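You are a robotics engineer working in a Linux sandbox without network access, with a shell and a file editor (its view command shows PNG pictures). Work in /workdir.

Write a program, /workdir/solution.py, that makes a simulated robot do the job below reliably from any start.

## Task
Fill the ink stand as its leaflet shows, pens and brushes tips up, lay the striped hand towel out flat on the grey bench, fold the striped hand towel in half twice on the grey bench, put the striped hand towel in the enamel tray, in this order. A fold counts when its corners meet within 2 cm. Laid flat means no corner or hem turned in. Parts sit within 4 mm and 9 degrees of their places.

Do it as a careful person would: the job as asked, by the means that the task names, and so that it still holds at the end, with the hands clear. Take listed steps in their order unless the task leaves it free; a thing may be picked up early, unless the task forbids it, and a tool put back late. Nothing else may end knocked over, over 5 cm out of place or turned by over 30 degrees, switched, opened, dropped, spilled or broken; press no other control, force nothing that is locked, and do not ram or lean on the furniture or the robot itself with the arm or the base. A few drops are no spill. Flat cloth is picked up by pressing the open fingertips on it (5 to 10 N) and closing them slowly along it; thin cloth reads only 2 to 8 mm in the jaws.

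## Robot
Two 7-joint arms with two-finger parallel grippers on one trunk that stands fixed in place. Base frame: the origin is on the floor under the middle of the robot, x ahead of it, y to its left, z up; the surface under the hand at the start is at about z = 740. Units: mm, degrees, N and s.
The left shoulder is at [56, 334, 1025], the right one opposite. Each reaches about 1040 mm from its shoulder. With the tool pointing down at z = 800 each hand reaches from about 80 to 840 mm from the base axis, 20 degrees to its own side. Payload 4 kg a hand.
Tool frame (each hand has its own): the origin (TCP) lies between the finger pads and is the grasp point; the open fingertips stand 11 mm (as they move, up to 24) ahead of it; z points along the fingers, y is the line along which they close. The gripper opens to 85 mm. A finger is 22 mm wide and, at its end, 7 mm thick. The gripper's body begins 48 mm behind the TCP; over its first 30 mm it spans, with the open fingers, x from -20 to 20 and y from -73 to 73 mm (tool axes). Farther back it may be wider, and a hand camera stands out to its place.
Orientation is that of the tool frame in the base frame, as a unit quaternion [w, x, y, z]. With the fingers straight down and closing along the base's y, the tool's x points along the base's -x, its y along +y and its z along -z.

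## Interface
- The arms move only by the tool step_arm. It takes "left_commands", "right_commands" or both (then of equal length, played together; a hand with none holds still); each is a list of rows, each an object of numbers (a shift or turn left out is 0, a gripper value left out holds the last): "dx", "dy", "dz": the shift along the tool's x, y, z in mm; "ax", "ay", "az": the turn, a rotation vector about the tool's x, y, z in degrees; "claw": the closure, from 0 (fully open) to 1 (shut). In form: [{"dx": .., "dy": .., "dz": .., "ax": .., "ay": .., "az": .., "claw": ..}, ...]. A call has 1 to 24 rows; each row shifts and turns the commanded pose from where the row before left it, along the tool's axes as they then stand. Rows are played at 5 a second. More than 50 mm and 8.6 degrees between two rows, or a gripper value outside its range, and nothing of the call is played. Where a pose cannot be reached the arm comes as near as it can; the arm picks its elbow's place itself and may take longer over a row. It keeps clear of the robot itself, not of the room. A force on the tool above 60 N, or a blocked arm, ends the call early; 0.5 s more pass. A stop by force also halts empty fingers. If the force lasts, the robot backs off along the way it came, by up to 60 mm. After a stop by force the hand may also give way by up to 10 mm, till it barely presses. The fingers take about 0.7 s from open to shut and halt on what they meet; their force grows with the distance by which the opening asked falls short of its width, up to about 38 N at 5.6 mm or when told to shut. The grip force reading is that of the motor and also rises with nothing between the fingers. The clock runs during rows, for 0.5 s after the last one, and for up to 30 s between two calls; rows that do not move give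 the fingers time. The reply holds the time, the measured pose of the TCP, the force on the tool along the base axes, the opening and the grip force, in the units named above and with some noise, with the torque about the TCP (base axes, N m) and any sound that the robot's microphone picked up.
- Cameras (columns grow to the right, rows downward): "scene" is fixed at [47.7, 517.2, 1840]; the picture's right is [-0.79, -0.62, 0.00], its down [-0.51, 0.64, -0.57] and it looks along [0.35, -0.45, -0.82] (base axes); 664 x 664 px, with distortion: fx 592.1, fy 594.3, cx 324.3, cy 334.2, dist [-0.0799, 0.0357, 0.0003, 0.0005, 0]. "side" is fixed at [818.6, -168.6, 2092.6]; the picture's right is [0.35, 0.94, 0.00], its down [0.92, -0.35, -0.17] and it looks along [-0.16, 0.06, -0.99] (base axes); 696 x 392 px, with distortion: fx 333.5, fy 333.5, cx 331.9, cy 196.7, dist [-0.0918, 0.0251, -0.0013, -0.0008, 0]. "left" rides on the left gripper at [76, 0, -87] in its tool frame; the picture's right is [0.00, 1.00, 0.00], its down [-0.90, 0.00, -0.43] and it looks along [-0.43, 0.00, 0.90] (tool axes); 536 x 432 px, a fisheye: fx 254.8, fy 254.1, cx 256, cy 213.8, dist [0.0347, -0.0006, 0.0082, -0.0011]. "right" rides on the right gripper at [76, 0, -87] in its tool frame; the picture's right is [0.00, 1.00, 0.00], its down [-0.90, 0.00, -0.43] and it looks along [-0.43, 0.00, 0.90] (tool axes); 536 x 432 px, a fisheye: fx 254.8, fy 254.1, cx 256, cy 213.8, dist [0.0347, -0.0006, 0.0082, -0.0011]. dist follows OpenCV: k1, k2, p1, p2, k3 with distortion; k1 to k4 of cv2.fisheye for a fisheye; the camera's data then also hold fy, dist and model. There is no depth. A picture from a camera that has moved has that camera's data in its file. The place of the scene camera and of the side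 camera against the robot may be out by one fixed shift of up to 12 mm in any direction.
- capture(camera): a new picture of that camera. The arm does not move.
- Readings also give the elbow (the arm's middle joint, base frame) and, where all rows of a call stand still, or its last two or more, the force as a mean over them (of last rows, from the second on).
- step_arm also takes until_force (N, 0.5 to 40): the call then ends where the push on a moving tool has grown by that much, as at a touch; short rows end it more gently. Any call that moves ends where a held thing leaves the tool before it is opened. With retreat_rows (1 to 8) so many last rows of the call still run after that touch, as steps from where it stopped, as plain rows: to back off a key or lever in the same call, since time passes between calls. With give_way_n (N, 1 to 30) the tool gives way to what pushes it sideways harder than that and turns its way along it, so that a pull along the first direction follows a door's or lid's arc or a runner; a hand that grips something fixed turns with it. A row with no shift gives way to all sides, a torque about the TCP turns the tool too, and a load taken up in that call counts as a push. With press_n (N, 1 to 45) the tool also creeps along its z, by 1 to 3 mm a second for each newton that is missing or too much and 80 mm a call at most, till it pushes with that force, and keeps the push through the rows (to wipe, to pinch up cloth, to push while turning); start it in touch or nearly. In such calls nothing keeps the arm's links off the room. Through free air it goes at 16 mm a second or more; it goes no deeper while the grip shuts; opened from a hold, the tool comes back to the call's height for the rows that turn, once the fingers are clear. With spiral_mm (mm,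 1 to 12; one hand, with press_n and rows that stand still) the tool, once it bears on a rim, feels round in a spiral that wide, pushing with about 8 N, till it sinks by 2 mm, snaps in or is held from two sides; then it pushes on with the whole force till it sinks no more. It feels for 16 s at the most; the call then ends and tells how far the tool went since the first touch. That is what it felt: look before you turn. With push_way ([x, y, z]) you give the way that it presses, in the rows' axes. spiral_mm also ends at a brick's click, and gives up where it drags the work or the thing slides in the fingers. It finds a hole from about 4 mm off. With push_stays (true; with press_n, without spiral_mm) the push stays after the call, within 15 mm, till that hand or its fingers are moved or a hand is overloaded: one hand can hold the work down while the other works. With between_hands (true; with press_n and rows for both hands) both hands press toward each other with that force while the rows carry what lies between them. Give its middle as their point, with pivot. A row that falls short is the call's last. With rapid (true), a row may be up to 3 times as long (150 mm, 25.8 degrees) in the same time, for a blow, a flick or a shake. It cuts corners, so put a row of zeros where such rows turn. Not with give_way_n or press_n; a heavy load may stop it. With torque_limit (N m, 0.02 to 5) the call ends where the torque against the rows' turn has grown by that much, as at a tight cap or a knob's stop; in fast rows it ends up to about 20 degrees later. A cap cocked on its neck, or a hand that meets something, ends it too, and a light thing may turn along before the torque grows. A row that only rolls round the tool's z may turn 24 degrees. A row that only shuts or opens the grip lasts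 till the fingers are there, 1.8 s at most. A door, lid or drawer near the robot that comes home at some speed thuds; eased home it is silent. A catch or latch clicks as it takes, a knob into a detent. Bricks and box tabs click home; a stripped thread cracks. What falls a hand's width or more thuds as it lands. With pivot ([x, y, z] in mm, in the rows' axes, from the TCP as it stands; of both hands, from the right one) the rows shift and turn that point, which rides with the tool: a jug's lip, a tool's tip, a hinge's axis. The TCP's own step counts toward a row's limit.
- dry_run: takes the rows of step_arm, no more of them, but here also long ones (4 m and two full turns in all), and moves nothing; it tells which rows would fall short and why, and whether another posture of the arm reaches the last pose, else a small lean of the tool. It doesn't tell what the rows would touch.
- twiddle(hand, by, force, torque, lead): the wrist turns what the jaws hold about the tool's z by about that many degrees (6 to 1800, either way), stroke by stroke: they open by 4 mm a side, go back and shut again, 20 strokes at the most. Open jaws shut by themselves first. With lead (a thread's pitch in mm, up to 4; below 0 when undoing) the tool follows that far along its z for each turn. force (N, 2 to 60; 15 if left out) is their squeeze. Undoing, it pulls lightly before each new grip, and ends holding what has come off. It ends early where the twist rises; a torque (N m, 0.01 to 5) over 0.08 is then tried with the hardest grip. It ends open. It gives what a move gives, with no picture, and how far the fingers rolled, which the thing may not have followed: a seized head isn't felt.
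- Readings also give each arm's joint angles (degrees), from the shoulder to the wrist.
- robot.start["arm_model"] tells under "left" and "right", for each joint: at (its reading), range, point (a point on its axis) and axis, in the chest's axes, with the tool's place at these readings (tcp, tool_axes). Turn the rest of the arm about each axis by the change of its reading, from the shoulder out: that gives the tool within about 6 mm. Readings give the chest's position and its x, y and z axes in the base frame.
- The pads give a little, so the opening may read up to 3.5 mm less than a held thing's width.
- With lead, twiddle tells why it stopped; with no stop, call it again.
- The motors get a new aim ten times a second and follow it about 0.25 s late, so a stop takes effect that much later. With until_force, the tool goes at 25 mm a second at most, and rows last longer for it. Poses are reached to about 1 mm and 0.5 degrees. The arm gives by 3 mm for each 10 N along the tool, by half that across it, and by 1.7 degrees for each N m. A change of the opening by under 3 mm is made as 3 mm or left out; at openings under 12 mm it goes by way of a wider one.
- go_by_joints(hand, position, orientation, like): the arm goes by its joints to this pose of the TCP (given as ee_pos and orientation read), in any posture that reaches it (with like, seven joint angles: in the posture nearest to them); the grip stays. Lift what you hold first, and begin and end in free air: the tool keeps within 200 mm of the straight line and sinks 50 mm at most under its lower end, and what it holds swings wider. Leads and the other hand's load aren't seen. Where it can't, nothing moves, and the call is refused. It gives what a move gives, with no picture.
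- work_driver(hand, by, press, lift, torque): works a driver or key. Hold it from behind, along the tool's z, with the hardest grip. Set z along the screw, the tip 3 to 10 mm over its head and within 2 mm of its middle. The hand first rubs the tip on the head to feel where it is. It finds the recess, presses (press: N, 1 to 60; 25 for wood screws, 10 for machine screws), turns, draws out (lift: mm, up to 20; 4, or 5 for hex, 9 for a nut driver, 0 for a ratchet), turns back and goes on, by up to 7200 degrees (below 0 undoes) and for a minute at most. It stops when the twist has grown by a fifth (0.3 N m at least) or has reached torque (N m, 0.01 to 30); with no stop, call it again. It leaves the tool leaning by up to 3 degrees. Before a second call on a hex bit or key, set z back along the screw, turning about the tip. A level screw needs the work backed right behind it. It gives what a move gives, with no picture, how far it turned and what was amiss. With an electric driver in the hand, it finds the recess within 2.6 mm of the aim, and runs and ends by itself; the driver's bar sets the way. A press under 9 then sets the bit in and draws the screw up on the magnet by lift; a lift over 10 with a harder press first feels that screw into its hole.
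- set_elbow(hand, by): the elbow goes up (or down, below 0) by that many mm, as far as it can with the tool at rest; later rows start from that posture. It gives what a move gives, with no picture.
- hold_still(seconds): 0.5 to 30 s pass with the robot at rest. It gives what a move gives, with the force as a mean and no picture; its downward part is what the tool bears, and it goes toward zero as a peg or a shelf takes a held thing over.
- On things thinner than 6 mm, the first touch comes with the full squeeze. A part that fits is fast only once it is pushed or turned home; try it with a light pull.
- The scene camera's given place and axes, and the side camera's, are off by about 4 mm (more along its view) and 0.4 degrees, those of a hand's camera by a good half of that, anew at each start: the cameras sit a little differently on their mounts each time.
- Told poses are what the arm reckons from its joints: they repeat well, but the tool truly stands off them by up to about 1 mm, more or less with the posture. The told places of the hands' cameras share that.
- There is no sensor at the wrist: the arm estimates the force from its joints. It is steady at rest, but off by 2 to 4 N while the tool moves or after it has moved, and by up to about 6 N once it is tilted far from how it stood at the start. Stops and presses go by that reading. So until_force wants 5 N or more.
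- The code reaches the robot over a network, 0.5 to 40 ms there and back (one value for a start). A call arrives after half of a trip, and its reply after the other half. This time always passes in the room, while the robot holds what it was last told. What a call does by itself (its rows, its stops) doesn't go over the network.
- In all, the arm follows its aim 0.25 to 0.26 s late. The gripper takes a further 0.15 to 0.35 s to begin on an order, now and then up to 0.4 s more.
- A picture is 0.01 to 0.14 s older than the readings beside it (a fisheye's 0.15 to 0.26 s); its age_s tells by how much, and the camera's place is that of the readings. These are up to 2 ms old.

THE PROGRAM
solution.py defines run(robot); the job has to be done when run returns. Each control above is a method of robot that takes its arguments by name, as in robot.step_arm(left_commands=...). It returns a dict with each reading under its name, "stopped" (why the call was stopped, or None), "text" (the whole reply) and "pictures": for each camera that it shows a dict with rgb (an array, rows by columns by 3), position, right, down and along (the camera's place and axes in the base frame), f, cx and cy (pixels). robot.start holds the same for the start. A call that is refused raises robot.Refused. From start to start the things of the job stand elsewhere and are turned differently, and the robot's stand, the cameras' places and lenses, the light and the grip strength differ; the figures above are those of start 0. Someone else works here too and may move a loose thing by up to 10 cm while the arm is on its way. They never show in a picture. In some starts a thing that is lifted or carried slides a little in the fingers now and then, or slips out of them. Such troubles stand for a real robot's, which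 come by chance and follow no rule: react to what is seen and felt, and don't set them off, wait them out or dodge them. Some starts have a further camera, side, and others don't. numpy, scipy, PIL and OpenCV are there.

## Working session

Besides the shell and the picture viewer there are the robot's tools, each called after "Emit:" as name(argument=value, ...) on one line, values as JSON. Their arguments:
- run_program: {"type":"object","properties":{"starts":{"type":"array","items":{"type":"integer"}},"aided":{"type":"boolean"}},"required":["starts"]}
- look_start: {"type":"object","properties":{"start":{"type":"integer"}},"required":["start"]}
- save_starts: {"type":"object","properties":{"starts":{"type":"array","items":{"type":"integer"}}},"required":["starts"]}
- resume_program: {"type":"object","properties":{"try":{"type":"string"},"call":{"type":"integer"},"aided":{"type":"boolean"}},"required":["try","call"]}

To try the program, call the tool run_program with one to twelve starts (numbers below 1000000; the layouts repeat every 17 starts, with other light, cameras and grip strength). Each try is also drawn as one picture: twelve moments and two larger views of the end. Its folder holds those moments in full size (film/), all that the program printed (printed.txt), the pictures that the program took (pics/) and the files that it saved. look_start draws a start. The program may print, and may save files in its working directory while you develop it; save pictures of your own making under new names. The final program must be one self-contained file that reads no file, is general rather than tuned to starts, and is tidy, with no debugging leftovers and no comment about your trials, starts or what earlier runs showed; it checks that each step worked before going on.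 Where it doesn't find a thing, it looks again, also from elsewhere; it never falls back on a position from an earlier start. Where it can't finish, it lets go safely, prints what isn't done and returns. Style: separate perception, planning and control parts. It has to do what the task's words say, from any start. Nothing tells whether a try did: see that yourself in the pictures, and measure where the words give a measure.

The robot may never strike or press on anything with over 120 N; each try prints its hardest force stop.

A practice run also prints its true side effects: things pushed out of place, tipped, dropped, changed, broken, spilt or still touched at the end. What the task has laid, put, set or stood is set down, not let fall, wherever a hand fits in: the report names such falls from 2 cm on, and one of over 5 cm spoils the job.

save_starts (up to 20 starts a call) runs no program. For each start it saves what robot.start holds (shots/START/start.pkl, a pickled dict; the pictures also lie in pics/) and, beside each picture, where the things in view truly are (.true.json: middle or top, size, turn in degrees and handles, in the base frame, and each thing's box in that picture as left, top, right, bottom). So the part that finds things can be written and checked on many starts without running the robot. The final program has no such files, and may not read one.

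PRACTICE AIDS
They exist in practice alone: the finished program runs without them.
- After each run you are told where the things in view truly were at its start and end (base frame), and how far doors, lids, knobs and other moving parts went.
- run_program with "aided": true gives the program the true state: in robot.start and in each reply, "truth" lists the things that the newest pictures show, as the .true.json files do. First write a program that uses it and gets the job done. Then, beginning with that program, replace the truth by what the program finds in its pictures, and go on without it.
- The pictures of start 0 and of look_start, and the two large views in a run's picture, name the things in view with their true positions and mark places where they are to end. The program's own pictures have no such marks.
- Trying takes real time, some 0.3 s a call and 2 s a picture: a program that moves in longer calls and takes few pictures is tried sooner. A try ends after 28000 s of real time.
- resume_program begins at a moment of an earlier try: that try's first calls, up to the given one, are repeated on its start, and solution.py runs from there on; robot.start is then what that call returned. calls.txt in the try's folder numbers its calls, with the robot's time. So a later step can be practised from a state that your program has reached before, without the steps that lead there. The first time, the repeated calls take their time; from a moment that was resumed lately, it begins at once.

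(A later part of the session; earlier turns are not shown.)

Emit:
run_program(starts=[51,53,54,55,56,57,59,60,61,64,65,80], aided=true)

```text
start 51: the program ran to its end; ended at 1003 s after 555 calls; force stops 0; side effects: studio towel is still touched; picture: runs/049_start51/film.png
truly, at the start (base frame, mm): ink stand middle [611.0, -91.0, 753.0], turned -88.0 degrees; black ink bottle middle [573.0, 121.0, 767.0], turned 173.0 degrees; red ink bottle middle [510.0, 210.0, 776.0], turned 140.0 degrees; blue ink bottle middle [513.0, 38.0, 767.0], turned 111.0 degrees; rinsing pot middle [354.0, 93.0, 766.0], turned 96.0 degrees; green dip pen middle [400.0, 264.0, 764.0], turned 0.0 degrees; orange dip pen middle [314.0, 264.0, 764.0], turned 0.0 degrees; purple ink brush middle [443.0, 264.0, 764.0], turned 0.0 degrees; yellow ink brush middle [357.0, 264.0, 764.0], turned 0.0 degrees; striped hand towel middle [462.0, -129.0, 759.0], its own corners [[419.0, -226.0, 741.0], [402.0, -89.0, 741.0], [450.0, -117.0, 813.0], [540.0, -206.0, 741.0]], 27% lying open; grey bench top [636.0, -66.0, 740.0], turned -90.0 degrees; towel tray top [411.0, -347.0, 744.0], turned -81.0 degrees; pen board middle [446.0, 264.0, 749.0], turned -90.0 degrees; enamel tray middle [411.0, -347.0, 752.0], turned -81.0 degrees; ink stand leaflet middle [856.0, -69.0, 873.0], turned -80.0 degrees
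truly, at the end (base frame, mm): ink stand middle [610.0, -91.0, 753.0], turned -88.0 degrees; black ink bottle middle [589.0, -8.0, 773.0], turned 91.0 degrees; red ink bottle middle [590.0, -61.0, 773.0], turned 92.0 degrees; blue ink bottle middle [592.0, -115.0, 773.0], turned 91.0 degrees; rinsing pot middle [594.0, -170.0, 772.0], turned 38.0 degrees; green dip pen middle [637.0, -6.0, 821.0], turned 151.0 degrees; orange dip pen middle [639.0, -60.0, 821.0], turned -149.0 degrees; purple ink brush middle [641.0, -114.0, 821.0], turned 152.0 degrees; yellow ink brush middle [642.0, -170.0, 821.0], turned 150.0 degrees; striped hand towel middle [359.0, -35.0, 743.0], its own corners [[273.0, 85.0, 741.0], [273.0, 93.0, 743.0], [275.0, -162.0, 754.0], [292.0, -168.0, 741.0]], 50% lying open; grey bench top [636.0, -66.0, 740.0], turned -90.0 degrees; towel tray top [411.0, -347.0, 744.0], turned -81.0 degrees; pen board middle [446.0, 264.0, 749.0], turned -90.0 degrees; enamel tray middle [411.0, -347.0, 752.0], turned -81.0 degrees; ink stand leaflet middle [856.0, -69.0, 873.0], turned -80.0 degrees

start 53: the program ran to its end; ended at 1003 s after 581 calls; force stops 0; side effects: studio towel is still touched; picture: runs/049_start53/film.png
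truly, at the start (base frame, mm): ink stand middle [582.0, -105.0, 753.0], turned -89.0 degrees; black ink bottle middle [495.0, -174.0, 767.0], turned 141.0 degrees; red ink bottle middle [601.0, 121.0, 767.0], turned 116.0 degrees; blue ink bottle middle [451.0, -1.0, 767.0], turned -92.0 degrees; rinsing pot middle [290.0, -40.0, 766.0], turned -84.0 degrees; green dip pen middle [350.0, 214.0, 764.0], turned 0.0 degrees; orange dip pen middle [264.0, 214.0, 764.0], turned 0.0 degrees; purple ink brush middle [393.0, 214.0, 764.0], turned 0.0 degrees; yellow ink brush middle [307.0, 214.0, 764.0], turned 0.0 degrees; striped hand towel middle [450.0, -105.0, 763.0], its own corners [[406.0, -195.0, 741.0], [373.0, -62.0, 741.0], [432.0, -48.0, 790.0], [509.0, -148.0, 741.0]], 24% lying open; grey bench top [586.0, -116.0, 740.0], turned -90.0 degrees; towel tray top [395.0, -401.0, 744.0], turned -91.0 degrees; pen board middle [396.0, 214.0, 749.0], turned -90.0 degrees; ink stand leaflet middle [782.0, -114.0, 873.0], turned -101.0 degrees; enamel tray middle [395.0, -401.0, 752.0], turned -91.0 degrees
truly, at the end (base frame, mm): ink stand middle [581.0, -104.0, 753.0], turned -89.0 degrees; black ink bottle middle [562.0, -20.0, 773.0], turned 91.0 degrees; red ink bottle middle [563.0, -74.0, 773.0], turned 91.0 degrees; blue ink bottle middle [563.0, -128.0, 773.0], turned -89.0 degrees; rinsing pot middle [564.0, -185.0, 772.0], turned -133.0 degrees; green dip pen middle [610.0, -20.0, 821.0], turned 150.0 degrees; orange dip pen middle [610.0, -74.0, 821.0], turned 91.0 degrees; purple ink brush middle [611.0, -128.0, 821.0], turned 91.0 degrees; yellow ink brush middle [611.0, -184.0, 821.0], turned 92.0 degrees; striped hand towel middle [375.0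, -202.0, 763.0], its own corners [[366.0, -31.0, 741.0], [389.0, -312.0, 767.0], [378.0, -243.0, 753.0], [392.0, -63.0, 752.0]], 31% lying open; grey bench top [586.0, -116.0, 740.0], turned -90.0 degrees; towel tray top [395.0, -401.0, 744.0], turned -91.0 degrees; enamel tray middle [395.0, -401.0, 752.0], turned -91.0 degrees; pen board middle [397.0, 214.0, 749.0], turned -90.0 degrees

start 54: the program ran to its end; ended at 1010 s after 596 calls; force stops 0; side effects: none; picture: runs/049_start54/film.png
truly, at the start (base frame, mm): ink stand middle [569.0, -115.0, 753.0], turned -81.0 degrees; black ink bottle middle [601.0, 91.0, 767.0], turned -55.0 degrees; red ink bottle middle [404.0, -17.0, 767.0], turned -155.0 degrees; blue ink bottle middle [585.0, 317.0, 767.0], turned -38.0 degrees; rinsing pot middle [276.0, -66.0, 766.0], turned -177.0 degrees; green dip pen middle [350.0, 214.0, 764.0], turned 0.0 degrees; orange dip pen middle [264.0, 214.0, 764.0], turned 0.0 degrees; purple ink brush middle [393.0, 214.0, 764.0], turned 0.0 degrees; yellow ink brush middle [307.0, 214.0, 764.0], turned 0.0 degrees; striped hand towel middle [433.0, -120.0, 761.0], its own corners [[373.0, -206.0, 743.0], [366.0, -68.0, 741.0], [447.0, -57.0, 805.0], [507.0, -225.0, 741.0]], 30% lying open; grey bench top [586.0, -116.0, 740.0], turned -90.0 degrees; towel tray top [356.0, -421.0, 744.0], turned -91.0 degrees; ink stand leaflet middle [787.0, -122.0, 873.0], turned -91.0 degrees; pen board middle [396.0, 214.0, 749.0], turned -90.0 degrees; enamel tray middle [356.0, -421.0, 752.0], turned -91.0 degrees
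truly, at the end (base frame, mm): ink stand middle [566.0, -114.0, 753.0], turned -83.0 degrees; black ink bottle middle [538.0, -33.0, 773.0], turned -83.0 degrees; red ink bottle middle [544.0, -87.0, 773.0], turned -173.0 degrees; blue ink bottle middle [551.0, -140.0, 773.0], turned -83.0 degrees; rinsing pot middle [559.0, -196.0, 772.0], turned 145.0 degrees; green dip pen middle [585.0, -27.0, 821.0], turned 154.0 degrees; orange dip pen middle [592.0, -81.0, 821.0], turned 157.0 degrees; purple ink brush middle [598.0, -134.0, 821.0], turned 157.0 degrees; yellow ink brush middle [606.0, -190.0, 821.0], turned 157.0 degrees; striped hand towel middle [307.0, -122.0, 742.0], its own corners [[218.0, 3.0, 741.0], [218.0, 3.0, 743.0], [230.0, -254.0, 741.0], [224.0, -249.0, 741.0]], 52% lying open; towel tray top [356.0, -421.0, 744.0], turned -91.0 degrees; enamel tray middle [356.0, -421.0, 752.0], turned -91.0 degrees; pen board middle [395.0, 214.0, 749.0], turned -90.0 degrees; ink stand leaflet middle [787.0, -122.0, 873.0], turned -91.0 degrees

start 55: the program ran to its end; ended at 1003 s after 561 calls; force stops 0; side effects: studio towel is still touched; picture: runs/049_start55/film.png
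truly, at the start (base frame, mm): ink stand middle [629.0, -116.0, 753.0], turned -87.0 degrees; black ink bottle middle [526.0, 335.0, 771.0], turned -30.0 degrees; red ink bottle middle [519.0, -4.0, 767.0], turned 71.0 degrees; blue ink bottle middle [328.0, 55.0, 767.0], turned -20.0 degrees; rinsing pot middle [515.0, 418.0, 766.0], turned 74.0 degrees; green dip pen middle [400.0, 214.0, 764.0], turned 0.0 degrees; orange dip pen middle [314.0, 214.0, 764.0], turned 0.0 degrees; purple ink brush middle [443.0, 214.0, 764.0], turned 0.0 degrees; yellow ink brush middle [357.0, 214.0, 764.0], turned 0.0 degrees; striped hand towel middle [403.0, -103.0, 761.0], its own corners [[358.0, -192.0, 741.0], [338.0, -52.0, 741.0], [359.0, -82.0, 790.0], [483.0, -204.0, 741.0]], 28% lying open; grey bench top [636.0, -116.0, 740.0], turned -90.0 degrees; towel tray top [410.0, -419.0, 744.0], turned -106.0 degrees; pen board middle [446.0, 214.0, 749.0], turned -90.0 degrees; ink stand leaflet middle [867.0, -121.0, 873.0], turned -98.0 degrees; enamel tray middle [410.0, -419.0, 752.0], turned -106.0 degrees
truly, at the end (base frame, mm): ink stand middle [628.0, -113.0, 753.0], turned -86.0 degrees; black ink bottle middle [605.0, -30.0, 773.0], turned -86.0 degrees; red ink bottle middle [609.0, -84.0, 773.0], turned 4.0 degrees; blue ink bottle middle [611.0, -138.0, 773.0], turned -86.0 degrees; rinsing pot middle [615.0, -194.0, 772.0], turned -28.0 degrees; green dip pen middle [653.0, -27.0, 821.0], turned 92.0 degrees; orange dip pen middle [656.0, -81.0, 821.0], turned 154.0 degrees; purple ink brush middle [659.0, -135.0, 821.0], turned 153.0 degrees; yellow ink brush middle [663.0, -191.0, 821.0], turned 153.0 degrees; striped hand towel middle [464.0, -141.0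, 752.0], its own corners [[290.0, -164.0, 750.0], [553.0, -12.0, 741.0], [411.0, -66.0, 742.0], [465.0, -308.0, 741.0]], 53% lying open; grey bench top [636.0, -116.0, 740.0], turned -90.0 degrees; towel tray top [410.0, -419.0, 744.0], turned -106.0 degrees; enamel tray middle [410.0, -419.0, 752.0], turned -106.0 degrees; pen board middle [446.0, 214.0, 749.0], turned -90.0 degrees; ink stand leaflet middle [867.0, -121.0, 873.0], turned -98.0 degrees

start 56: the program ran to its end; ended at 1002 s after 585 calls; force stops 0; side effects: studio towel is still touched; picture: runs/049_start56/film.png
truly, at the start (base frame, mm): ink stand middle [595.0, -133.0, 753.0], turned -91.0 degrees; black ink bottle middle [555.0, 386.0, 767.0], turned -17.0 degrees; red ink bottle middle [404.0, 14.0, 767.0], turned 55.0 degrees; blue ink bottle middle [496.0, -1.0, 767.0], turned -21.0 degrees; rinsing pot middle [605.0, 59.0, 766.0], turned -117.0 degrees; green dip pen middle [350.0, 214.0, 764.0], turned 0.0 degrees; orange dip pen middle [264.0, 214.0, 764.0], turned 0.0 degrees; purple ink brush middle [393.0, 214.0, 764.0], turned 0.0 degrees; yellow ink brush middle [307.0, 214.0, 764.0], turned 0.0 degrees; striped hand towel middle [421.0, -167.0, 760.0], its own corners [[389.0, -258.0, 742.0], [346.0, -129.0, 741.0], [479.0, -118.0, 808.0], [502.0, -243.0, 741.0]], 28% lying open; grey bench top [586.0, -116.0, 740.0], turned -90.0 degrees; towel tray top [364.0, -427.0, 744.0], turned -93.0 degrees; pen board middle [396.0, 214.0, 749.0], turned -90.0 degrees; enamel tray middle [364.0, -427.0, 752.0], turned -93.0 degrees; ink stand leaflet middle [819.0, -111.0, 873.0], turned -93.0 degrees
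truly, at the end (base frame, mm): ink stand middle [596.0, -133.0, 753.0], turned -92.0 degrees; black ink bottle middle [581.0, -49.0, 773.0], turned -92.0 degrees; red ink bottle middle [579.0, -103.0, 773.0], turned -3.0 degrees; blue ink bottle middle [577.0, -157.0, 773.0], turned -92.0 degrees; rinsing pot middle [575.0, -213.0, 772.0], turned -149.0 degrees; green dip pen middle [629.0, -50.0, 821.0], turned -152.0 degrees; orange dip pen middle [627.0, -104.0, 821.0], turned -151.0 degrees; purple ink brush middle [625.0, -158.0, 821.0], turned 146.0 degrees; yellow ink brush middle [623.0, -214.0, 821.0], turned 88.0 degrees; striped hand towel middle [433.0, 101.0, 1034.0], its own corners [[369.0, 157.0, 1027.0], [491.0, 81.0, 848.0], [459.0, 162.0, 923.0], [404.0, 75.0, 1187.0]], 15% lying open; grey bench top [586.0, -116.0, 740.0], turned -90.0 degrees; towel tray top [364.0, -427.0, 744.0], turned -93.0 degrees; pen board middle [396.0, 214.0, 749.0], turned -90.0 degrees

start 57: the program ran to its end; ended at 1003 s after 583 calls; force stops 0; side effects: none; picture: runs/049_start57/film.png
truly, at the start (base frame, mm): ink stand middle [588.0, -126.0, 753.0], turned -93.0 degrees; black ink bottle middle [444.0, 257.0, 776.0], turned 50.0 degrees; red ink bottle middle [328.0, 43.0, 767.0], turned -32.0 degrees; blue ink bottle middle [447.0, 371.0, 767.0], turned 6.0 degrees; rinsing pot middle [479.0, -71.0, 766.0], turned -72.0 degrees; green dip pen middle [350.0, 214.0, 764.0], turned 0.0 degrees; orange dip pen middle [264.0, 214.0, 764.0], turned 0.0 degrees; purple ink brush middle [393.0, 214.0, 764.0], turned 0.0 degrees; yellow ink brush middle [307.0, 214.0, 764.0], turned 0.0 degrees; striped hand towel middle [438.0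, -164.0, 757.0], its own corners [[425.0, -241.0, 741.0], [366.0, -105.0, 741.0], [389.0, -154.0, 761.0], [522.0, -240.0, 741.0]], 26% lying open; grey bench top [586.0, -116.0, 740.0], turned -90.0 degrees; towel tray top [385.0, -402.0, 744.0], turned -105.0 degrees; pen board middle [396.0, 214.0, 749.0], turned -90.0 degrees; enamel tray middle [385.0, -402.0, 752.0], turned -105.0 degrees
truly, at the end (base frame, mm): ink stand middle [590.0, -123.0, 753.0], turned -94.0 degrees; black ink bottle middle [579.0, -38.0, 773.0], turned -3.0 degrees; red ink bottle middle [575.0, -92.0, 773.0], turned -94.0 degrees; blue ink bottle middle [571.0, -146.0, 773.0], turned -95.0 degrees; rinsing pot middle [566.0, -202.0, 772.0], turned -106.0 degrees; green dip pen middle [627.0, -42.0, 821.0], turned 115.0 degrees; orange dip pen middle [622.0, -95.0, 821.0], turned -154.0 degrees; purple ink brush middle [618.0, -149.0, 821.0], turned 146.0 degrees; yellow ink brush middle [614.0, -205.0, 821.0], turned 145.0 degrees; striped hand towel middle [246.0, -105.0, 722.0], its own corners [[348.0, -282.0, 755.0], [355.0, 67.0, 743.0], [191.0, 72.0, 645.0], [173.0, -264.0, 658.0]], 65% lying open; grey bench top [586.0, -116.0, 740.0], turned -90.0 degrees; towel tray top [385.0, -402.0, 744.0], turned -105.0 degrees; pen board middle [396.0, 214.0, 749.0], turned -90.0 degrees

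start 59: the program ran to its end; ended at 1001 s after 544 calls; force stops 0; side effects: studio towel is still touched; picture: runs/049_start59/film.png
truly, at the start (base frame, mm): ink stand middle [688.0, -97.0, 753.0], turned -109.0 degrees; black ink bottle middle [626.0, 167.0, 776.0], turned 43.0 degrees; red ink bottle middle [747.0, 168.0, 767.0], turned 107.0 degrees; blue ink bottle middle [570.0, 14.0, 767.0], turned -106.0 degrees; rinsing pot middle [509.0, 58.0, 766.0], turned -49.0 degrees; green dip pen middle [450.0, 214.0, 764.0], turned 0.0 degrees; orange dip pen middle [364.0, 214.0, 764.0], turned 0.0 degrees; purple ink brush middle [493.0, 214.0, 764.0], turned 0.0 degrees; yellow ink brush middle [407.0, 214.0, 764.0], turned 0.0 degrees; striped hand towel middle [506.0, -53.0, 758.0], its own corners [[443.0, -141.0, 742.0], [441.0, 3.0, 741.0], [492.0, -75.0, 795.0], [589.0, -147.0, 741.0]], 29% lying open; grey bench top [686.0, -116.0, 740.0], turned -90.0 degrees; towel tray top [464.0, -421.0, 744.0], turned -87.0 degrees; pen board middle [496.0, 214.0, 749.0], turned -90.0 degrees; ink stand leaflet middle [891.0, -104.0, 873.0], turned -93.0 degrees; enamel tray middle [464.0, -421.0, 752.0], turned -87.0 degrees
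truly, at the end (base frame, mm): ink stand middle [688.0, -99.0, 753.0], turned -110.0 degrees; black ink bottle middle [700.0, -15.0, 773.0], turned -20.0 degrees; red ink bottle middle [681.0, -65.0, 773.0], turned -20.0 degrees; blue ink bottle middle [664.0, -116.0, 773.0], turned 160.0 degrees; rinsing pot middle [644.0, -169.0, 772.0], turned -113.0 degrees; green dip pen middle [745.0, -31.0, 821.0], turned 99.0 degrees; orange dip pen middle [727.0, -81.0, 821.0], turned 130.0 degrees; purple ink brush middle [709.0, -132.0, 821.0], turned 70.0 degrees; yellow ink brush middle [690.0, -184.0, 821.0], turned 102.0 degrees; striped hand towel middle [431.0, -104.0, 980.0], its own corners [[430.0, -232.0, 1038.0], [486.0, 31.0, 961.0], [466.0, 55.0, 971.0], [451.0, -237.0, 906.0]], 18% lying open; grey bench top [686.0, -116.0, 740.0], turned -90.0 degrees; towel tray top [464.0, -421.0, 744.0], turned -87.0 degrees; enamel tray middle [464.0, -421.0, 752.0], turned -87.0 degrees; pen board middle [496.0, 214.0, 749.0], turned -90.0 degrees

start 60: the program ran to its end; ended at 1005 s after 603 calls; force stops 0; side effects: none; picture: runs/049_start60/film.png
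truly, at the start (base frame, mm): ink stand middle [560.0, -227.0, 753.0], turned -87.0 degrees; black ink bottle middle [508.0, 185.0, 776.0], turned -24.0 degrees; red ink bottle middle [551.0, -45.0, 767.0], turned -92.0 degrees; blue ink bottle middle [470.0, -67.0, 767.0], turned 56.0 degrees; rinsing pot middle [342.0, -33.0, 766.0], turned 155.0 degrees; green dip pen middle [350.0, 114.0, 764.0], turned 0.0 degrees; orange dip pen middle [264.0, 114.0, 764.0], turned 0.0 degrees; purple ink brush middle [393.0, 114.0, 764.0], turned 0.0 degrees; yellow ink brush middle [307.0, 114.0, 764.0], turned 0.0 degrees; striped hand towel middle [393.0, -183.0, 760.0], its own corners [[328.0, -261.0, 743.0], [337.0, -117.0, 741.0], [404.0, -105.0, 771.0], [469.0, -263.0, 743.0]], 25% lying open; grey bench top [586.0, -216.0, 740.0], turned -90.0 degrees; towel tray top [384.0, -496.0, 744.0], turned -101.0 degrees; pen board middle [396.0, 114.0, 749.0], turned -90.0 degrees; enamel tray middle [384.0, -496.0, 752.0], turned -101.0 degrees; ink stand leaflet middle [824.0, -202.0, 873.0], turned -90.0 degrees
truly, at the end (base frame, mm): ink stand middle [650.0, -340.0, 753.0], turned -70.0 degrees; black ink bottle middle [605.0, -268.0, 773.0], turned -70.0 degrees; red ink bottle middle [623.0, -317.0, 773.0], turned -70.0 degrees; blue ink bottle middle [641.0, -369.0, 773.0], turned 20.0 degrees; rinsing pot middle [661.0, -421.0, 772.0], turned 121.0 degrees; green dip pen middle [649.0, -251.0, 821.0], turned 118.0 degrees; orange dip pen middle [667.0, -302.0, 821.0], turned 103.0 degrees; purple ink brush middle [686.0, -352.0, 821.0], turned 2.0 degrees; yellow ink brush middle [705.0, -405.0, 821.0], turned 110.0 degrees; striped hand towel middle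 [266.0, -197.0, 732.0], its own corners [[188.0, -23.0, 676.0], [193.0, -366.0, 677.0], [380.0, -371.0, 741.0], [383.0, -18.0, 742.0]], 76% lying open; grey bench top [586.0, -216.0, 740.0], turned -90.0 degrees; towel tray top [384.0, -496.0, 744.0], turned -101.0 degrees; enamel tray middle [384.0, -496.0, 752.0], turned -101.0 degrees

start 61: the program ran to its end; ended at 1002 s after 601 calls; force stops 0; side effects: studio towel is still touched; picture: runs/049_start61/film.png
truly, at the start (base frame, mm): ink stand middle [568.0, -124.0, 753.0], turned -103.0 degrees; black ink bottle middle [429.0, 71.0, 756.0], turned -97.0 degrees; red ink bottle middle [565.0, 74.0, 767.0], turned -21.0 degrees; blue ink bottle middle [645.0, 76.0, 767.0], turned 1.0 degrees; rinsing pot middle [322.0, -20.0, 766.0], turned -167.0 degrees; green dip pen middle [350.0, 214.0, 764.0], turned 0.0 degrees; orange dip pen middle [264.0, 214.0, 764.0], turned 0.0 degrees; purple ink brush middle [393.0, 214.0, 764.0], turned 0.0 degrees; yellow ink brush middle [307.0, 214.0, 764.0], turned 0.0 degrees; striped hand towel middle [375.0, -88.0, 760.0], its own corners [[295.0, -170.0, 741.0], [292.0, -56.0, 742.0], [444.0, 32.0, 741.0], [443.0, -171.0, 741.0]], 34% lying open; grey bench top [586.0, -116.0, 740.0], turned -90.0 degrees; towel tray top [401.0, -427.0, 744.0], turned -98.0 degrees; pen board middle [396.0, 214.0, 749.0], turned -90.0 degrees; ink stand leaflet middle [790.0, -86.0, 873.0], turned -91.0 degrees; enamel tray middle [401.0, -427.0, 752.0], turned -98.0 degrees
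truly, at the end (base frame, mm): ink stand middle [568.0, -124.0, 753.0], turned -103.0 degrees; black ink bottle middle [569.0, -38.0, 773.0], turned -13.0 degrees; red ink bottle middle [556.0, -90.0, 773.0], turned -103.0 degrees; blue ink bottle middle [545.0, -144.0, 773.0], turned -13.0 degrees; rinsing pot middle [532.0, -198.0, 772.0], turned 139.0 degrees; green dip pen middle [615.0, -49.0, 821.0], turned 135.0 degrees; orange dip pen middle [603.0, -102.0, 821.0], turned 45.0 degrees; purple ink brush middle [591.0, -154.0, 821.0], turned -163.0 degrees; yellow ink brush middle [579.0, -209.0, 821.0], turned 78.0 degrees; striped hand towel middle [243.0, -82.0, 754.0], its own corners [[249.0, 112.0, 750.0], [344.0, -135.0, 756.0], [255.0, -278.0, 767.0], [269.0, 23.0, 753.0]], 32% lying open; grey bench top [586.0, -116.0, 740.0], turned -90.0 degrees; towel tray top [401.0, -427.0, 744.0], turned -98.0 degrees; pen board middle [397.0, 214.0, 749.0], turned -90.0 degrees; enamel tray middle [401.0, -427.0, 752.0], turned -98.0 degrees

start 64: the program ran to its end; ended at 1003 s after 604 calls; force stops 0; side effects: studio towel is still touched; picture: runs/049_start64/film.png
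truly, at the start (base frame, mm): ink stand middle [580.0, -144.0, 753.0], turned -93.0 degrees; red ink bottle middle [375.0, 297.0, 767.0], turned 40.0 degrees; blue ink bottle middle [456.0, -1.0, 767.0], turned -131.0 degrees; rinsing pot middle [632.0, 158.0, 766.0], turned 169.0 degrees; green dip pen middle [350.0, 164.0, 764.0], turned 0.0 degrees; orange dip pen middle [264.0, 164.0, 764.0], turned 0.0 degrees; purple ink brush middle [393.0, 164.0, 764.0], turned 0.0 degrees; yellow ink brush middle [307.0, 164.0, 764.0], turned 0.0 degrees; striped hand towel middle [461.0, -130.0, 768.0], its own corners [[425.0, -220.0, 741.0], [385.0, -85.0, 741.0], [462.0, -99.0, 831.0], [542.0, -191.0, 767.0]], 27% lying open; grey bench top [586.0, -166.0, 740.0], turned -90.0 degrees; towel tray top [382.0, -476.0, 744.0], turned -62.0 degrees; pen board middle [396.0, 164.0, 749.0], turned -90.0 degrees; ink stand leaflet middle [811.0, -136.0, 873.0], turned -76.0 degrees; enamel tray middle [382.0, -476.0, 752.0], turned -62.0 degrees
truly, at the end (base frame, mm): ink stand middle [578.0, -149.0, 753.0], turned -94.0 degrees; black ink bottle middle [566.0, -64.0, 773.0], turned 176.0 degrees; red ink bottle middle [563.0, -117.0, 773.0], turned -4.0 degrees; blue ink bottle middle [559.0, -171.0, 773.0], turned 177.0 degrees; rinsing pot middle [555.0, -227.0, 772.0], turned 122.0 degrees; green dip pen middle [614.0, -67.0, 821.0], turned 146.0 degrees; orange dip pen middle [610.0, -121.0, 821.0], turned 147.0 degrees; purple ink brush middle [606.0, -174.0, 821.0], turned 145.0 degrees; yellow ink brush middle [603.0, -230.0, 821.0], turned 146.0 degrees; striped hand towel middle [410.0, -132.0, 748.0], its own corners [[384.0, 61.0, 744.0], [259.0, -263.0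, 743.0], [438.0, -319.0, 767.0], [461.0, 25.0, 758.0]], 63% lying open; grey bench top [586.0, -166.0, 740.0], turned -90.0 degrees; towel tray top [382.0, -476.0, 744.0], turned -63.0 degrees; pen board middle [402.0, 157.0, 749.0], turned -89.0 degrees; enamel tray middle [382.0, -476.0, 752.0], turned -63.0 degrees; ink stand leaflet middle [811.0, -136.0, 873.0], turned -76.0 degrees

start 65: the program ran to its end; ended at 1004 s after 563 calls; force stops 0; side effects: studio towel is still touched; picture: runs/049_start65/film.png
truly, at the start (base frame, mm): ink stand middle [558.0, -126.0, 753.0], turned -83.0 degrees; black ink bottle middle [425.0, 54.0, 767.0], turned -86.0 degrees; red ink bottle middle [486.0, 359.0, 756.0], turned 1.0 degrees; blue ink bottle middle [596.0, 103.0, 767.0], turned -174.0 degrees; rinsing pot middle [532.0, 232.0, 775.0], turned -121.0 degrees; green dip pen middle [350.0, 214.0, 764.0], turned 0.0 degrees; orange dip pen middle [264.0, 214.0, 764.0], turned 0.0 degrees; purple ink brush middle [393.0, 214.0, 764.0], turned 0.0 degrees; yellow ink brush middle [307.0, 214.0, 764.0], turned 0.0 degrees; striped hand towel middle [357.0, -59.0, 759.0], its own corners [[297.0, -148.0, 741.0], [290.0, -10.0, 741.0], [347.0, -76.0, 792.0], [429.0, -133.0, 741.0]], 27% lying open; grey bench top [586.0, -116.0, 740.0], turned -90.0 degrees; towel tray top [365.0, -411.0, 744.0], turned -93.0 degrees; ink stand leaflet middle [800.0, -123.0, 873.0], turned -85.0 degrees; pen board middle [396.0, 214.0, 749.0], turned -90.0 degrees; enamel tray middle [365.0, -411.0, 752.0], turned -93.0 degrees
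truly, at the end (base frame, mm): ink stand middle [560.0, -127.0, 753.0], turned -84.0 degrees; black ink bottle middle [534.0, -45.0, 773.0], turned -85.0 degrees; red ink bottle middle [539.0, -99.0, 773.0], turned 95.0 degrees; blue ink bottle middle [545.0, -153.0, 773.0], turned -175.0 degrees; rinsing pot middle [551.0, -209.0, 772.0], turned -161.0 degrees; green dip pen middle [581.0, -40.0, 821.0], turned 154.0 degrees; orange dip pen middle [587.0, -94.0, 821.0], turned 93.0 degrees; purple ink brush middle [592.0, -147.0, 821.0], turned 158.0 degrees; yellow ink brush middle [598.0, -203.0, 821.0], turned 96.0 degrees; striped hand towel middle [334.0, -104.0, 955.0], its own corners [[323.0, -298.0, 938.0], [354.0, 19.0, 851.0], [321.0, 80.0, 998.0], [320.0, -253.0, 950.0]], 21% lying open; grey bench top [586.0, -116.0, 740.0], turned -90.0 degrees; towel tray top [365.0, -411.0, 744.0], turned -93.0 degrees; enamel tray middle [365.0, -411.0, 752.0], turned -93.0 degrees; pen board middle [396.0, 214.0, 749.0], turned -90.0 degrees

start 80: the program ran to its end; ended at 1001 s after 578 calls; force stops 0; side effects: none; picture: runs/049_start80/film.png
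truly, at the start (base frame, mm): ink stand middle [623.0, -165.0, 753.0], turned -69.0 degrees; black ink bottle middle [591.0, 140.0, 776.0], turned 116.0 degrees; red ink bottle middle [540.0, 236.0, 776.0], turned -74.0 degrees; blue ink bottle middle [592.0, -7.0, 767.0], turned -11.0 degrees; rinsing pot middle [654.0, 29.0, 766.0], turned 82.0 degrees; green dip pen middle [400.0, 164.0, 764.0], turned 0.0 degrees; orange dip pen middle [314.0, 164.0, 764.0], turned 0.0 degrees; purple ink brush middle [443.0, 164.0, 764.0], turned 0.0 degrees; yellow ink brush middle [357.0, 164.0, 764.0], turned 0.0 degrees; striped hand towel middle [462.0, -104.0, 760.0], its own corners [[391.0, -171.0, 741.0], [400.0, -34.0, 741.0], [478.0, -16.0, 762.0], [503.0, -235.0, 742.0]], 33% lying open; grey bench top [636.0, -166.0, 740.0], turned -90.0 degrees; towel tray top [419.0, -461.0, 744.0], turned -103.0 degrees; pen board middle [446.0, 164.0, 749.0], turned -90.0 degrees; enamel tray middle [419.0, -461.0, 752.0], turned -103.0 degrees; ink stand leaflet middle [844.0, -142.0, 873.0], turned -94.0 degrees
truly, at the end (base frame, mm): ink stand middle [619.0, -162.0, 753.0], turned -69.0 degrees; black ink bottle middle [572.0, -90.0, 773.0], turned 111.0 degrees; red ink bottle middle [591.0, -140.0, 773.0], turned -69.0 degrees; blue ink bottle middle [611.0, -190.0, 773.0], turned -69.0 degrees; rinsing pot middle [632.0, -243.0, 772.0], turned 69.0 degrees; green dip pen middle [616.0, -73.0, 821.0], turned 171.0 degrees; orange dip pen middle [636.0, -123.0, 821.0], turned 172.0 degrees; purple ink brush middle [655.0, -174.0, 821.0], turned 155.0 degrees; yellow ink brush middle [676.0, -225.0, 821.0], turned 111.0 degrees; striped hand towel middle [401.0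, -158.0, 744.0], its own corners [[508.0, 28.0, 741.0], [444.0, -249.0, 741.0], [304.0, -340.0, 745.0], [263.0, -11.0, 741.0]], 85% lying open; grey bench top [636.0, -166.0, 740.0], turned -90.0 degrees; towel tray top [419.0, -461.0, 744.0], turned -103.0 degrees; pen board middle [446.0, 164.0, 749.0], turned -90.0 degrees; enamel tray middle [419.0, -461.0, 752.0], turned -103.0 degrees
```

```bash
cd /workdir; for s in 51 53 54 55 56 57 59 60 61 64 65 80; do echo "== $s $(grep -a 'STAND\|CRASH\|UNFIN' runs/049_start$s/log.txt | tr '\n' ' ') $(grep -ao 'wall [0-9]*' runs/049_start$s/log.txt | tail -1)"; done; for s in 51 54; do echo == $s; grep -a '^\* #' runs/049_start$s/log.txt | cut -c3-210; done
```

```text
== 51 * STAND DONE t420  wall 2619
== 53 * STAND DONE t457  wall 2944
== 54 * STAND DONE t600  wall 2166
== 55 * STAND DONE t465  wall 2614
== 56 * STAND DONE t487  wall 2435
== 57 * STAND DONE t568  wall 2131
== 59 * STAND DONE t431  wall 2887
== 60 * STAND DONE t576  wall 2188
== 61 * STAND DONE t638  wall 2277
== 64 * STAND DONE t565  wall 2577
== 65 * STAND DONE t520  wall 2488
== 80 * STAND DONE t486  wall 2306
== 51
#294 t439 inspect right area 0.27 S0.91 h2 f42 c0:2 S0.77 h0 f34 c3:2 C0.45 h8 f20 FALSE | open 0.27 top 73 z [ 1  1 73  1]
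#294 t439 open None  None diag -46 | open 0.27 top 73 z [ 1  1 73  1]
#300 t453 took {'right': (2.3, (42.0, 1.0))} r->c0:14 | open 0.26 top 72 z [ 5  1 72  1]
#309 t475 inspect left area 0.38 S0.50 h10 f78 FALSE | open 0.38 top 74 z [54  1  3  1]
#316 t494 took {'left': (2.3, None)} l->c2:33 | open 0.38 top 74 z [54  1 16  1]
#319 t500 stretched 378.8 | open 0.16 top 305 z [280 121 291 171]
#321 t505 shaken | open 0.16 top 302 z [279  95 288 129]
#330 t520 inspect left area 0.45 C0.95 h3 f78 c1:1 | open 0.45 top 47 z [31  1 16  3]
#336 t538 took {'left': (2.3, (78.0, 1.0))} l->c1:19 | open 0.45 top 47 z [31  1 13  1]
#339 t544 stretched 330.6 | open 0.12 top 301 z [279 273  77  84]
#341 t548 shaken | open 0.34 top 298 z [281 269 119 102]
#344 t553 trail left area 0.35 True [155, 155, 154] | open 0.64 top 108 z [90 79  3  1]
#346 t554 trail right area 0.32 True [145, 150, 153] | open 0.64 top 108 z [90 79  3  1]
#349 t559 released x [-16  -5 185 179] | open 0.75 top 5 z [-61 -65   3   1]
#356 t569 inspect right area 0.74 S0.82 h0 f78 c3:1 C0.66 h0 f78 c2:1 S0.42 h5 f78 c0:9 | open 0.75 top 5 z [-62 -65   3   1]
#356 t569 open [299.9 -16.1] -0.9 ++ +- 2.8 diag 22 | open 0.75 top 5 z [-62 -65   3   1]
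#362 t582 slid diag 11 x [ 27  22 278 277] | open 1.0 top 5 z [1 1 2 1]
#369 t590 inspect right area 1.01 C0.92 h0 f78 c2:2 C0.85 h0 f78 c1:4 S0.83 h11 f78 c0:4 S0.79 h3 f78 c3:1 | open 1.0 top 5 z [1 1 2 1]
#369 t590 open [396.1 -32.2] 0.8 ++ +- -+ -- 1.7 diag 11 | open 1.0 top 5 z [1 1 2 1]
#375 t602 slid diag -3 x [ 30  21 277 280] | open 1.0 top 6 z [1 1 3 1]
#382 t611 inspect right area 1.01 C0.93 h0 f78 c2:1 S0.81 h5 f78 c0:4 C0.78 h0 f78 c1:5 S0.74 h2 f78 c3:2 | open 1.0 top 6 z [1 1 3 1]
#382 t611 open [397.2 -34.6] 0.7 ++ +- -+ -- -1.4 diag -3 | open 1.0 top 6 z [1 1 3 1]
#382 t611 fold plan [0.0, 0.0] 40.0 [429.  -28.7] 0.0 24.1 meet [250 256 349 353 430 434] diag -3 x [ 30  21 277 280] | open 1.0 top 6 z [1 1 3 1]
#390 t637 took {'left': (2.3, None), 'right': (2.3, None)} l->c1:160 r->c3:160 | open 0.91 top 23 z [1 1 3 1]
#393 t649 fold laid 40.0 meet [252 258   1   8 259 251] x [24 23 19 23] | open 0.5 top 26 z [2 1 1 3]
#399 t660 fold seen area 0.50 [353.  -29.3] -0.5 261.3 180.3 96.2 meet [252 258   1   8 259 251] y [  99   98 -160 -153] x [24 23 19 23] | open 0.5 top 10 z [2 1 1 3]
#399 t660 fold plan [7.0, 7.0] 40.0 [380.  -28.7] 0.0 23.2 meet [252 258   1   8 259 251] diag 8 x [24 23 19 23] | open 0.5 top 10 z [2 1 1 3]
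#405 t676 took {'left': (2.9, None), 'right': (4.9, None)} l->c3:111 r->c3:175 | open 0.44 top 27 z [3 1 1 3]
#414 t693 took {'left': (4.9, None)} l->c3:91 | open 0.43 top 30 z [2 1 1 4]
#417 t703 fold laid 40.0 meet [17 14  5 19 18 19] x [31 26 23 42] | open 0.26 top 30 z [2 3 4 7]
#423 t714 fold seen area 0.26 [333.5 -37.7] 0.0 193.0 136.0 90.8 meet [17 14  5 18 18 19] y [57 54 40 44] x [30 25 23 41] | open 0.28 top 22 z [2 3 4 7]
#431 t733 took {'right': (5.9, None)} r->c3:160 | open 0.22 top 41 z [1 3 3 6]
#440 t751 took {'right': (8.5, None)} r->c3:158 | open 0.22 top 45 z [1 3 3 6]
#442 t758 fold dragged meet [88 83  8 10 90 81] y [-198 -203 -280 -280] x [113 106  84  94] | open 0.28 top 51 z [ 1  2 25 27]
#449 t770 fold seen area 0.59 in tray [ 409.2 -346. ] 9.0 False meet [86 83  8 10 89 80] y [-199 -203 -280 -279] x [114 107  85  95] | open 0.3 top 42 z [ 1  3 25 27]
#457 t789 took {'right': (2.0, None)} r->c3:76 | open 0.29 top 45 z [ 1  3 24 17]
#480 t829 inspect right area 0.29 C0.97 h2 f54 c1:2 S0.47 h19 f32 c0:21 S0.43 h18 f32 FALSE | open 0.28 top 53 z [1 1 9 3]
#480 t829 open None  None diag -66 | open 0.28 top 53 z [1 1 9 3]
#485 t845 took {'right': (2.3, (54.0, 1.0))} r->c1:21 | open 0.27 top 53 z [1 1 4 3]
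#495 t869 inspect left area 0.46 S0.98 h0 f78 c0:3 S0.97 h5 f78 FALSE | open 0.48 top 80 z [ 1 46  1  1]
#501 t888 took {'left': (2.3, (78.0, 1.0))} l->c0:21 | open 0.45 top 80 z [ 1 46  1  1]
#504 t894 stretched 331.8 | open 0.1 top 299 z [273 276  78  78]
#506 t899 shaken | open 0.34 top 299 z [275 276  98 101]
#509 t904 trail left area 0.35 True [155, 152, 154] | open 0.63 top 109 z [82 83 16 10]
#511 t906 trail right area 0.34 True [152, 152, 151] | open 0.63 top 109 z [82 83 16 10]
#514 t911 released x [ -7   0 172 164] | open 0.72 top 16 z [-80 -77  16  10]
#521 t921 inspect right area 0.69 S0.80 h5 f78 c3:6 C0.76 h5 f78 c2:8 C0.66 h0 f78 c1:4 S0.41 h14 f78 c0:19 | open 0.72 top 16 z [-80 -77  16  10]
#521 t921 open [286.3 -31. ] 1.3 ++ +- 0.1 diag -5 | open 0.72 top 16 z [-80 -77  16  10]
#527 t935 slid diag -4 x [ 27  24 278 277] | open 1.0 top 16 z [ 1  1 16 10]
#534 t944 inspect right area 1.02 S0.92 h8 f78 c3:6 C0.89 h2 f78 c1:3 C0.84 h8 f78 c2:7 S0.68 h3 f78 c0:5 | open 1.0 top 16 z [ 1  1 16 10]
#534 t944 open [397.9 -29.6] -0.0 ++ +- -+ -- 0.4 diag -4 | open 1.0 top 16 z [ 1  1 16 10]
#534 t944 fold plan [0.0, 0.0] 40.0 [429.  -28.7] 0.0 24.1 meet [250 254 350 344 426 431] diag -4 x [ 27  24 278 277] | open 1.0 top 16 z [ 1  1 16 10]
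#543 t971 took {'left': (2.3, None), 'right': (2.0, None)} l->c0:154 r->c3:140 | open 0.86 top 24 z [ 1  1 15  9]
#546 t983 fold laid 40.0 meet [253 256   9  22 247 262] x [27 26 30 47] | open 0.48 top 25 z [ 1  3 14  1]
#552 t994 fold seen area 0.49 [358.5 -34.8] 0.5 262.2 181.2 94.3 meet [253 255   9  22 246 262] y [  85   94 -161 -168] x [27 27 29 46] | open 0.49 top 21 z [ 1  3 14  1]
#552 t994 fold plan [7.0, 7.0] 40.0 [380.  -28.7] 0.0 23.2 meet [253 255   9  22 246 262] diag -16 x [27 27 29 46] | open 0.49 top 21 z [ 1  3 14  1]
== 54
#411 t620 inspect right area 0.21 S0.94 h2 f44 c0:1 | open 0.2 top 67 z [2 1 1 1]
#411 t620 open None  None diag 84 | open 0.2 top 67 z [2 1 1 1]
#417 t632 took {'right': (2.4, (44.0, 1.0))} r->c0:22 | open 0.2 top 61 z [10  1  1  1]
#426 t652 inspect left area 0.34 C0.99 h2 f58 c1:4 C0.68 h16 f40 FALSE C0.48 h3 f12 c2:4 | open 0.36 top 82 z [56  1  2  1]
#431 t665 took {'left': (2.4, (58.0, 1.0))} l->c1:19 | open 0.34 top 82 z [56  1  2  1]
#434 t671 stretched 324.3 | open 0.09 top 300 z [285 273  77  60]
#436 t675 shaken | open 0.31 top 299 z [284 272 105  68]
#439 t680 trail left area 0.50 True [191, 178, 166] | open 0.65 top 109 z [93 79  1  3]
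#441 t682 trail right area 0.36 True [143, 160, 166] | open 0.64 top 109 z [93 79  1  3]
#444 t686 released x [ -8  -4 185 151] | open 0.8 top 11 z [-46 -64   1   4]
#454 t704 inspect right area 0.75 C0.97 h0 f78 c2:1 S0.49 h6 f78 c0:1 | open 0.8 top 11 z [-46 -64   1   4]
#454 t704 open [ 262.9 -115.7] 2.7  1.1 diag 79 | open 0.8 top 11 z [-46 -64   1   4]
#460 t717 slid diag 72 x [ 27  17 273 237] | open 0.99 top 7 z [1 1 1 3]
#468 t729 inspect right area 1.00 C0.98 h0 f78 c2:1 S0.93 h5 f78 c0:4 C0.78 h0 f78 c1:4 | open 0.99 top 7 z [1 1 1 3]
#468 t729 open [ 346.3 -117.2] 1.4 ++ -+ -- 1.2 diag 72 | open 0.99 top 7 z [1 1 1 3]
#474 t742 swept | open 0.98 top 6 z [1 1 1 3]
#482 t754 inspect right area 0.99 C0.97 h0 f78 c2:1 S0.94 h3 f78 c0:3 C0.79 h0 f78 c1:5 | open 0.98 top 6 z [1 1 1 3]
#482 t754 open [ 353.9 -121.6] 3.4 ++ -+ -- -0.5 diag 62 | open 0.98 top 6 z [1 1 1 3]
#489 t772 took {'right': (2.4, (78.0, -1.0))} r->c1:20 | open 0.94 top 27 z [1 1 1 3]
#499 t796 inspect left area 0.32 S0.78 h3 f28 FALSE C0.40 h18 f30 FALSE | open 0.34 top 77 z [ 1 44  1 20]
#506 t818 took {'left': (3.2, None)} l->c3:52 | open 0.31 top 77 z [ 1 44  1 37]
#509 t825 stretched 377.0 | open 0.22 top 301 z [174 268 128 296]
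#511 t829 shaken | open 0.18 top 297 z [151 269  96 285]
#520 t844 inspect left area 0.51 S1.00 h0 f78 c0:2 C0.99 h3 f78 c2:1 S0.62 h10 f62 FALSE | open 0.5 top 49 z [ 2 20  7 24]
#526 t862 took {'left': (1.2, None)} l->c0:27 | open 0.51 top 49 z [ 1 20  7 24]
#529 t868 stretched 314.0 | open 0.11 top 299 z [259 270  80  94]
#531 t872 shaken | open 0.38 top 297 z [277 269  79 142]
#534 t877 trail left area 0.54 True [199, 185, 165] | open 0.6 top 107 z [91 79  7 17]
#536 t878 trail right area 0.14 True [143, 148, -287] | open 0.6 top 107 z [91 79  7 17]
#539 t883 released x [-17 -31 162 163] | open 0.72 top 17 z [-76 -79   6  17]
#546 t894 inspect right area 0.67 C0.99 h3 f78 c2:3 S0.61 h10 f38 c3:13 S0.47 h8 f78 c0:15 | open 0.72 top 17 z [-76 -79   6  17]
#546 t894 open [ 230.7 -109. ] -0.5 ++ +- 0.5 diag 7 | open 0.72 top 17 z [-76 -79   6  17]
#553 t912 slid diag 7 x [ 34  11 267 276] | open 1.0 top 16 z [ 7  5  4 16]
#560 t921 inspect right area 1.01 C0.98 h0 f78 c2:2 S0.93 h8 f78 c0:7 S0.83 h17 f38 c3:3 C0.78 h3 f78 c1:4 | open 1.0 top 16 z [ 7  5  4 16]
#560 t921 open [ 344.8 -113.1] -3.7 +- -+ -- 0.6 diag 7 | open 1.0 top 16 z [ 7  5  4 16]
#566 t933 slid diag 12 x [ 31  33 287 269] | open 0.98 top 16 z [ 7  4  3 16]
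#573 t944 inspect right area 1.01 C0.98 h3 f78 c2:1 C0.97 h3 f78 c1:4 S0.94 h5 f78 c0:7 S0.84 h13 f40 c3:11 | open 0.98 top 16 z [ 7  4  3 16]
#573 t944 open [ 353.4 -111.7] 0.6 ++ +- -+ -- 0.3 diag 12 | open 0.98 top 16 z [ 7  4  3 16]
#573 t944 fold plan [0.0, 0.0] 40.0 [ 381.  -116.6] 0.0 24.1 meet [238 254 352 345 432 420] diag 12 x [ 31  33 287 269] | open 0.98 top 16 z [ 7  4  3 16]
#584 t976 took {'left': (2.4, None), 'right': (2.4, None)} l->c0:156 r->c2:151 | open 0.89 top 27 z [ 7  4  3 17]
#587 t989 fold laid 40.0 meet [252 258   2   8 258 252] x [20 20 32 26] | open 0.5 top 27 z [1 3 1 1]
#593 t1000 fold seen area 0.51 [ 307.3 -122.1] 1.4 261.2 181.4 96.7 meet [252 257   2   7 257 252] y [   3    3 -254 -249] x [20 20 32 26] | open 0.52 top 24 z [1 3 1 1]
#593 t1000 fold plan [7.0, 7.0] 40.0 [ 332.  -116.6] 0.0 23.2 meet [252 257   2   7 257 252] diag 5 x [20 20 32 26] | open 0.52 top 24 z [1 3 1 1]
```

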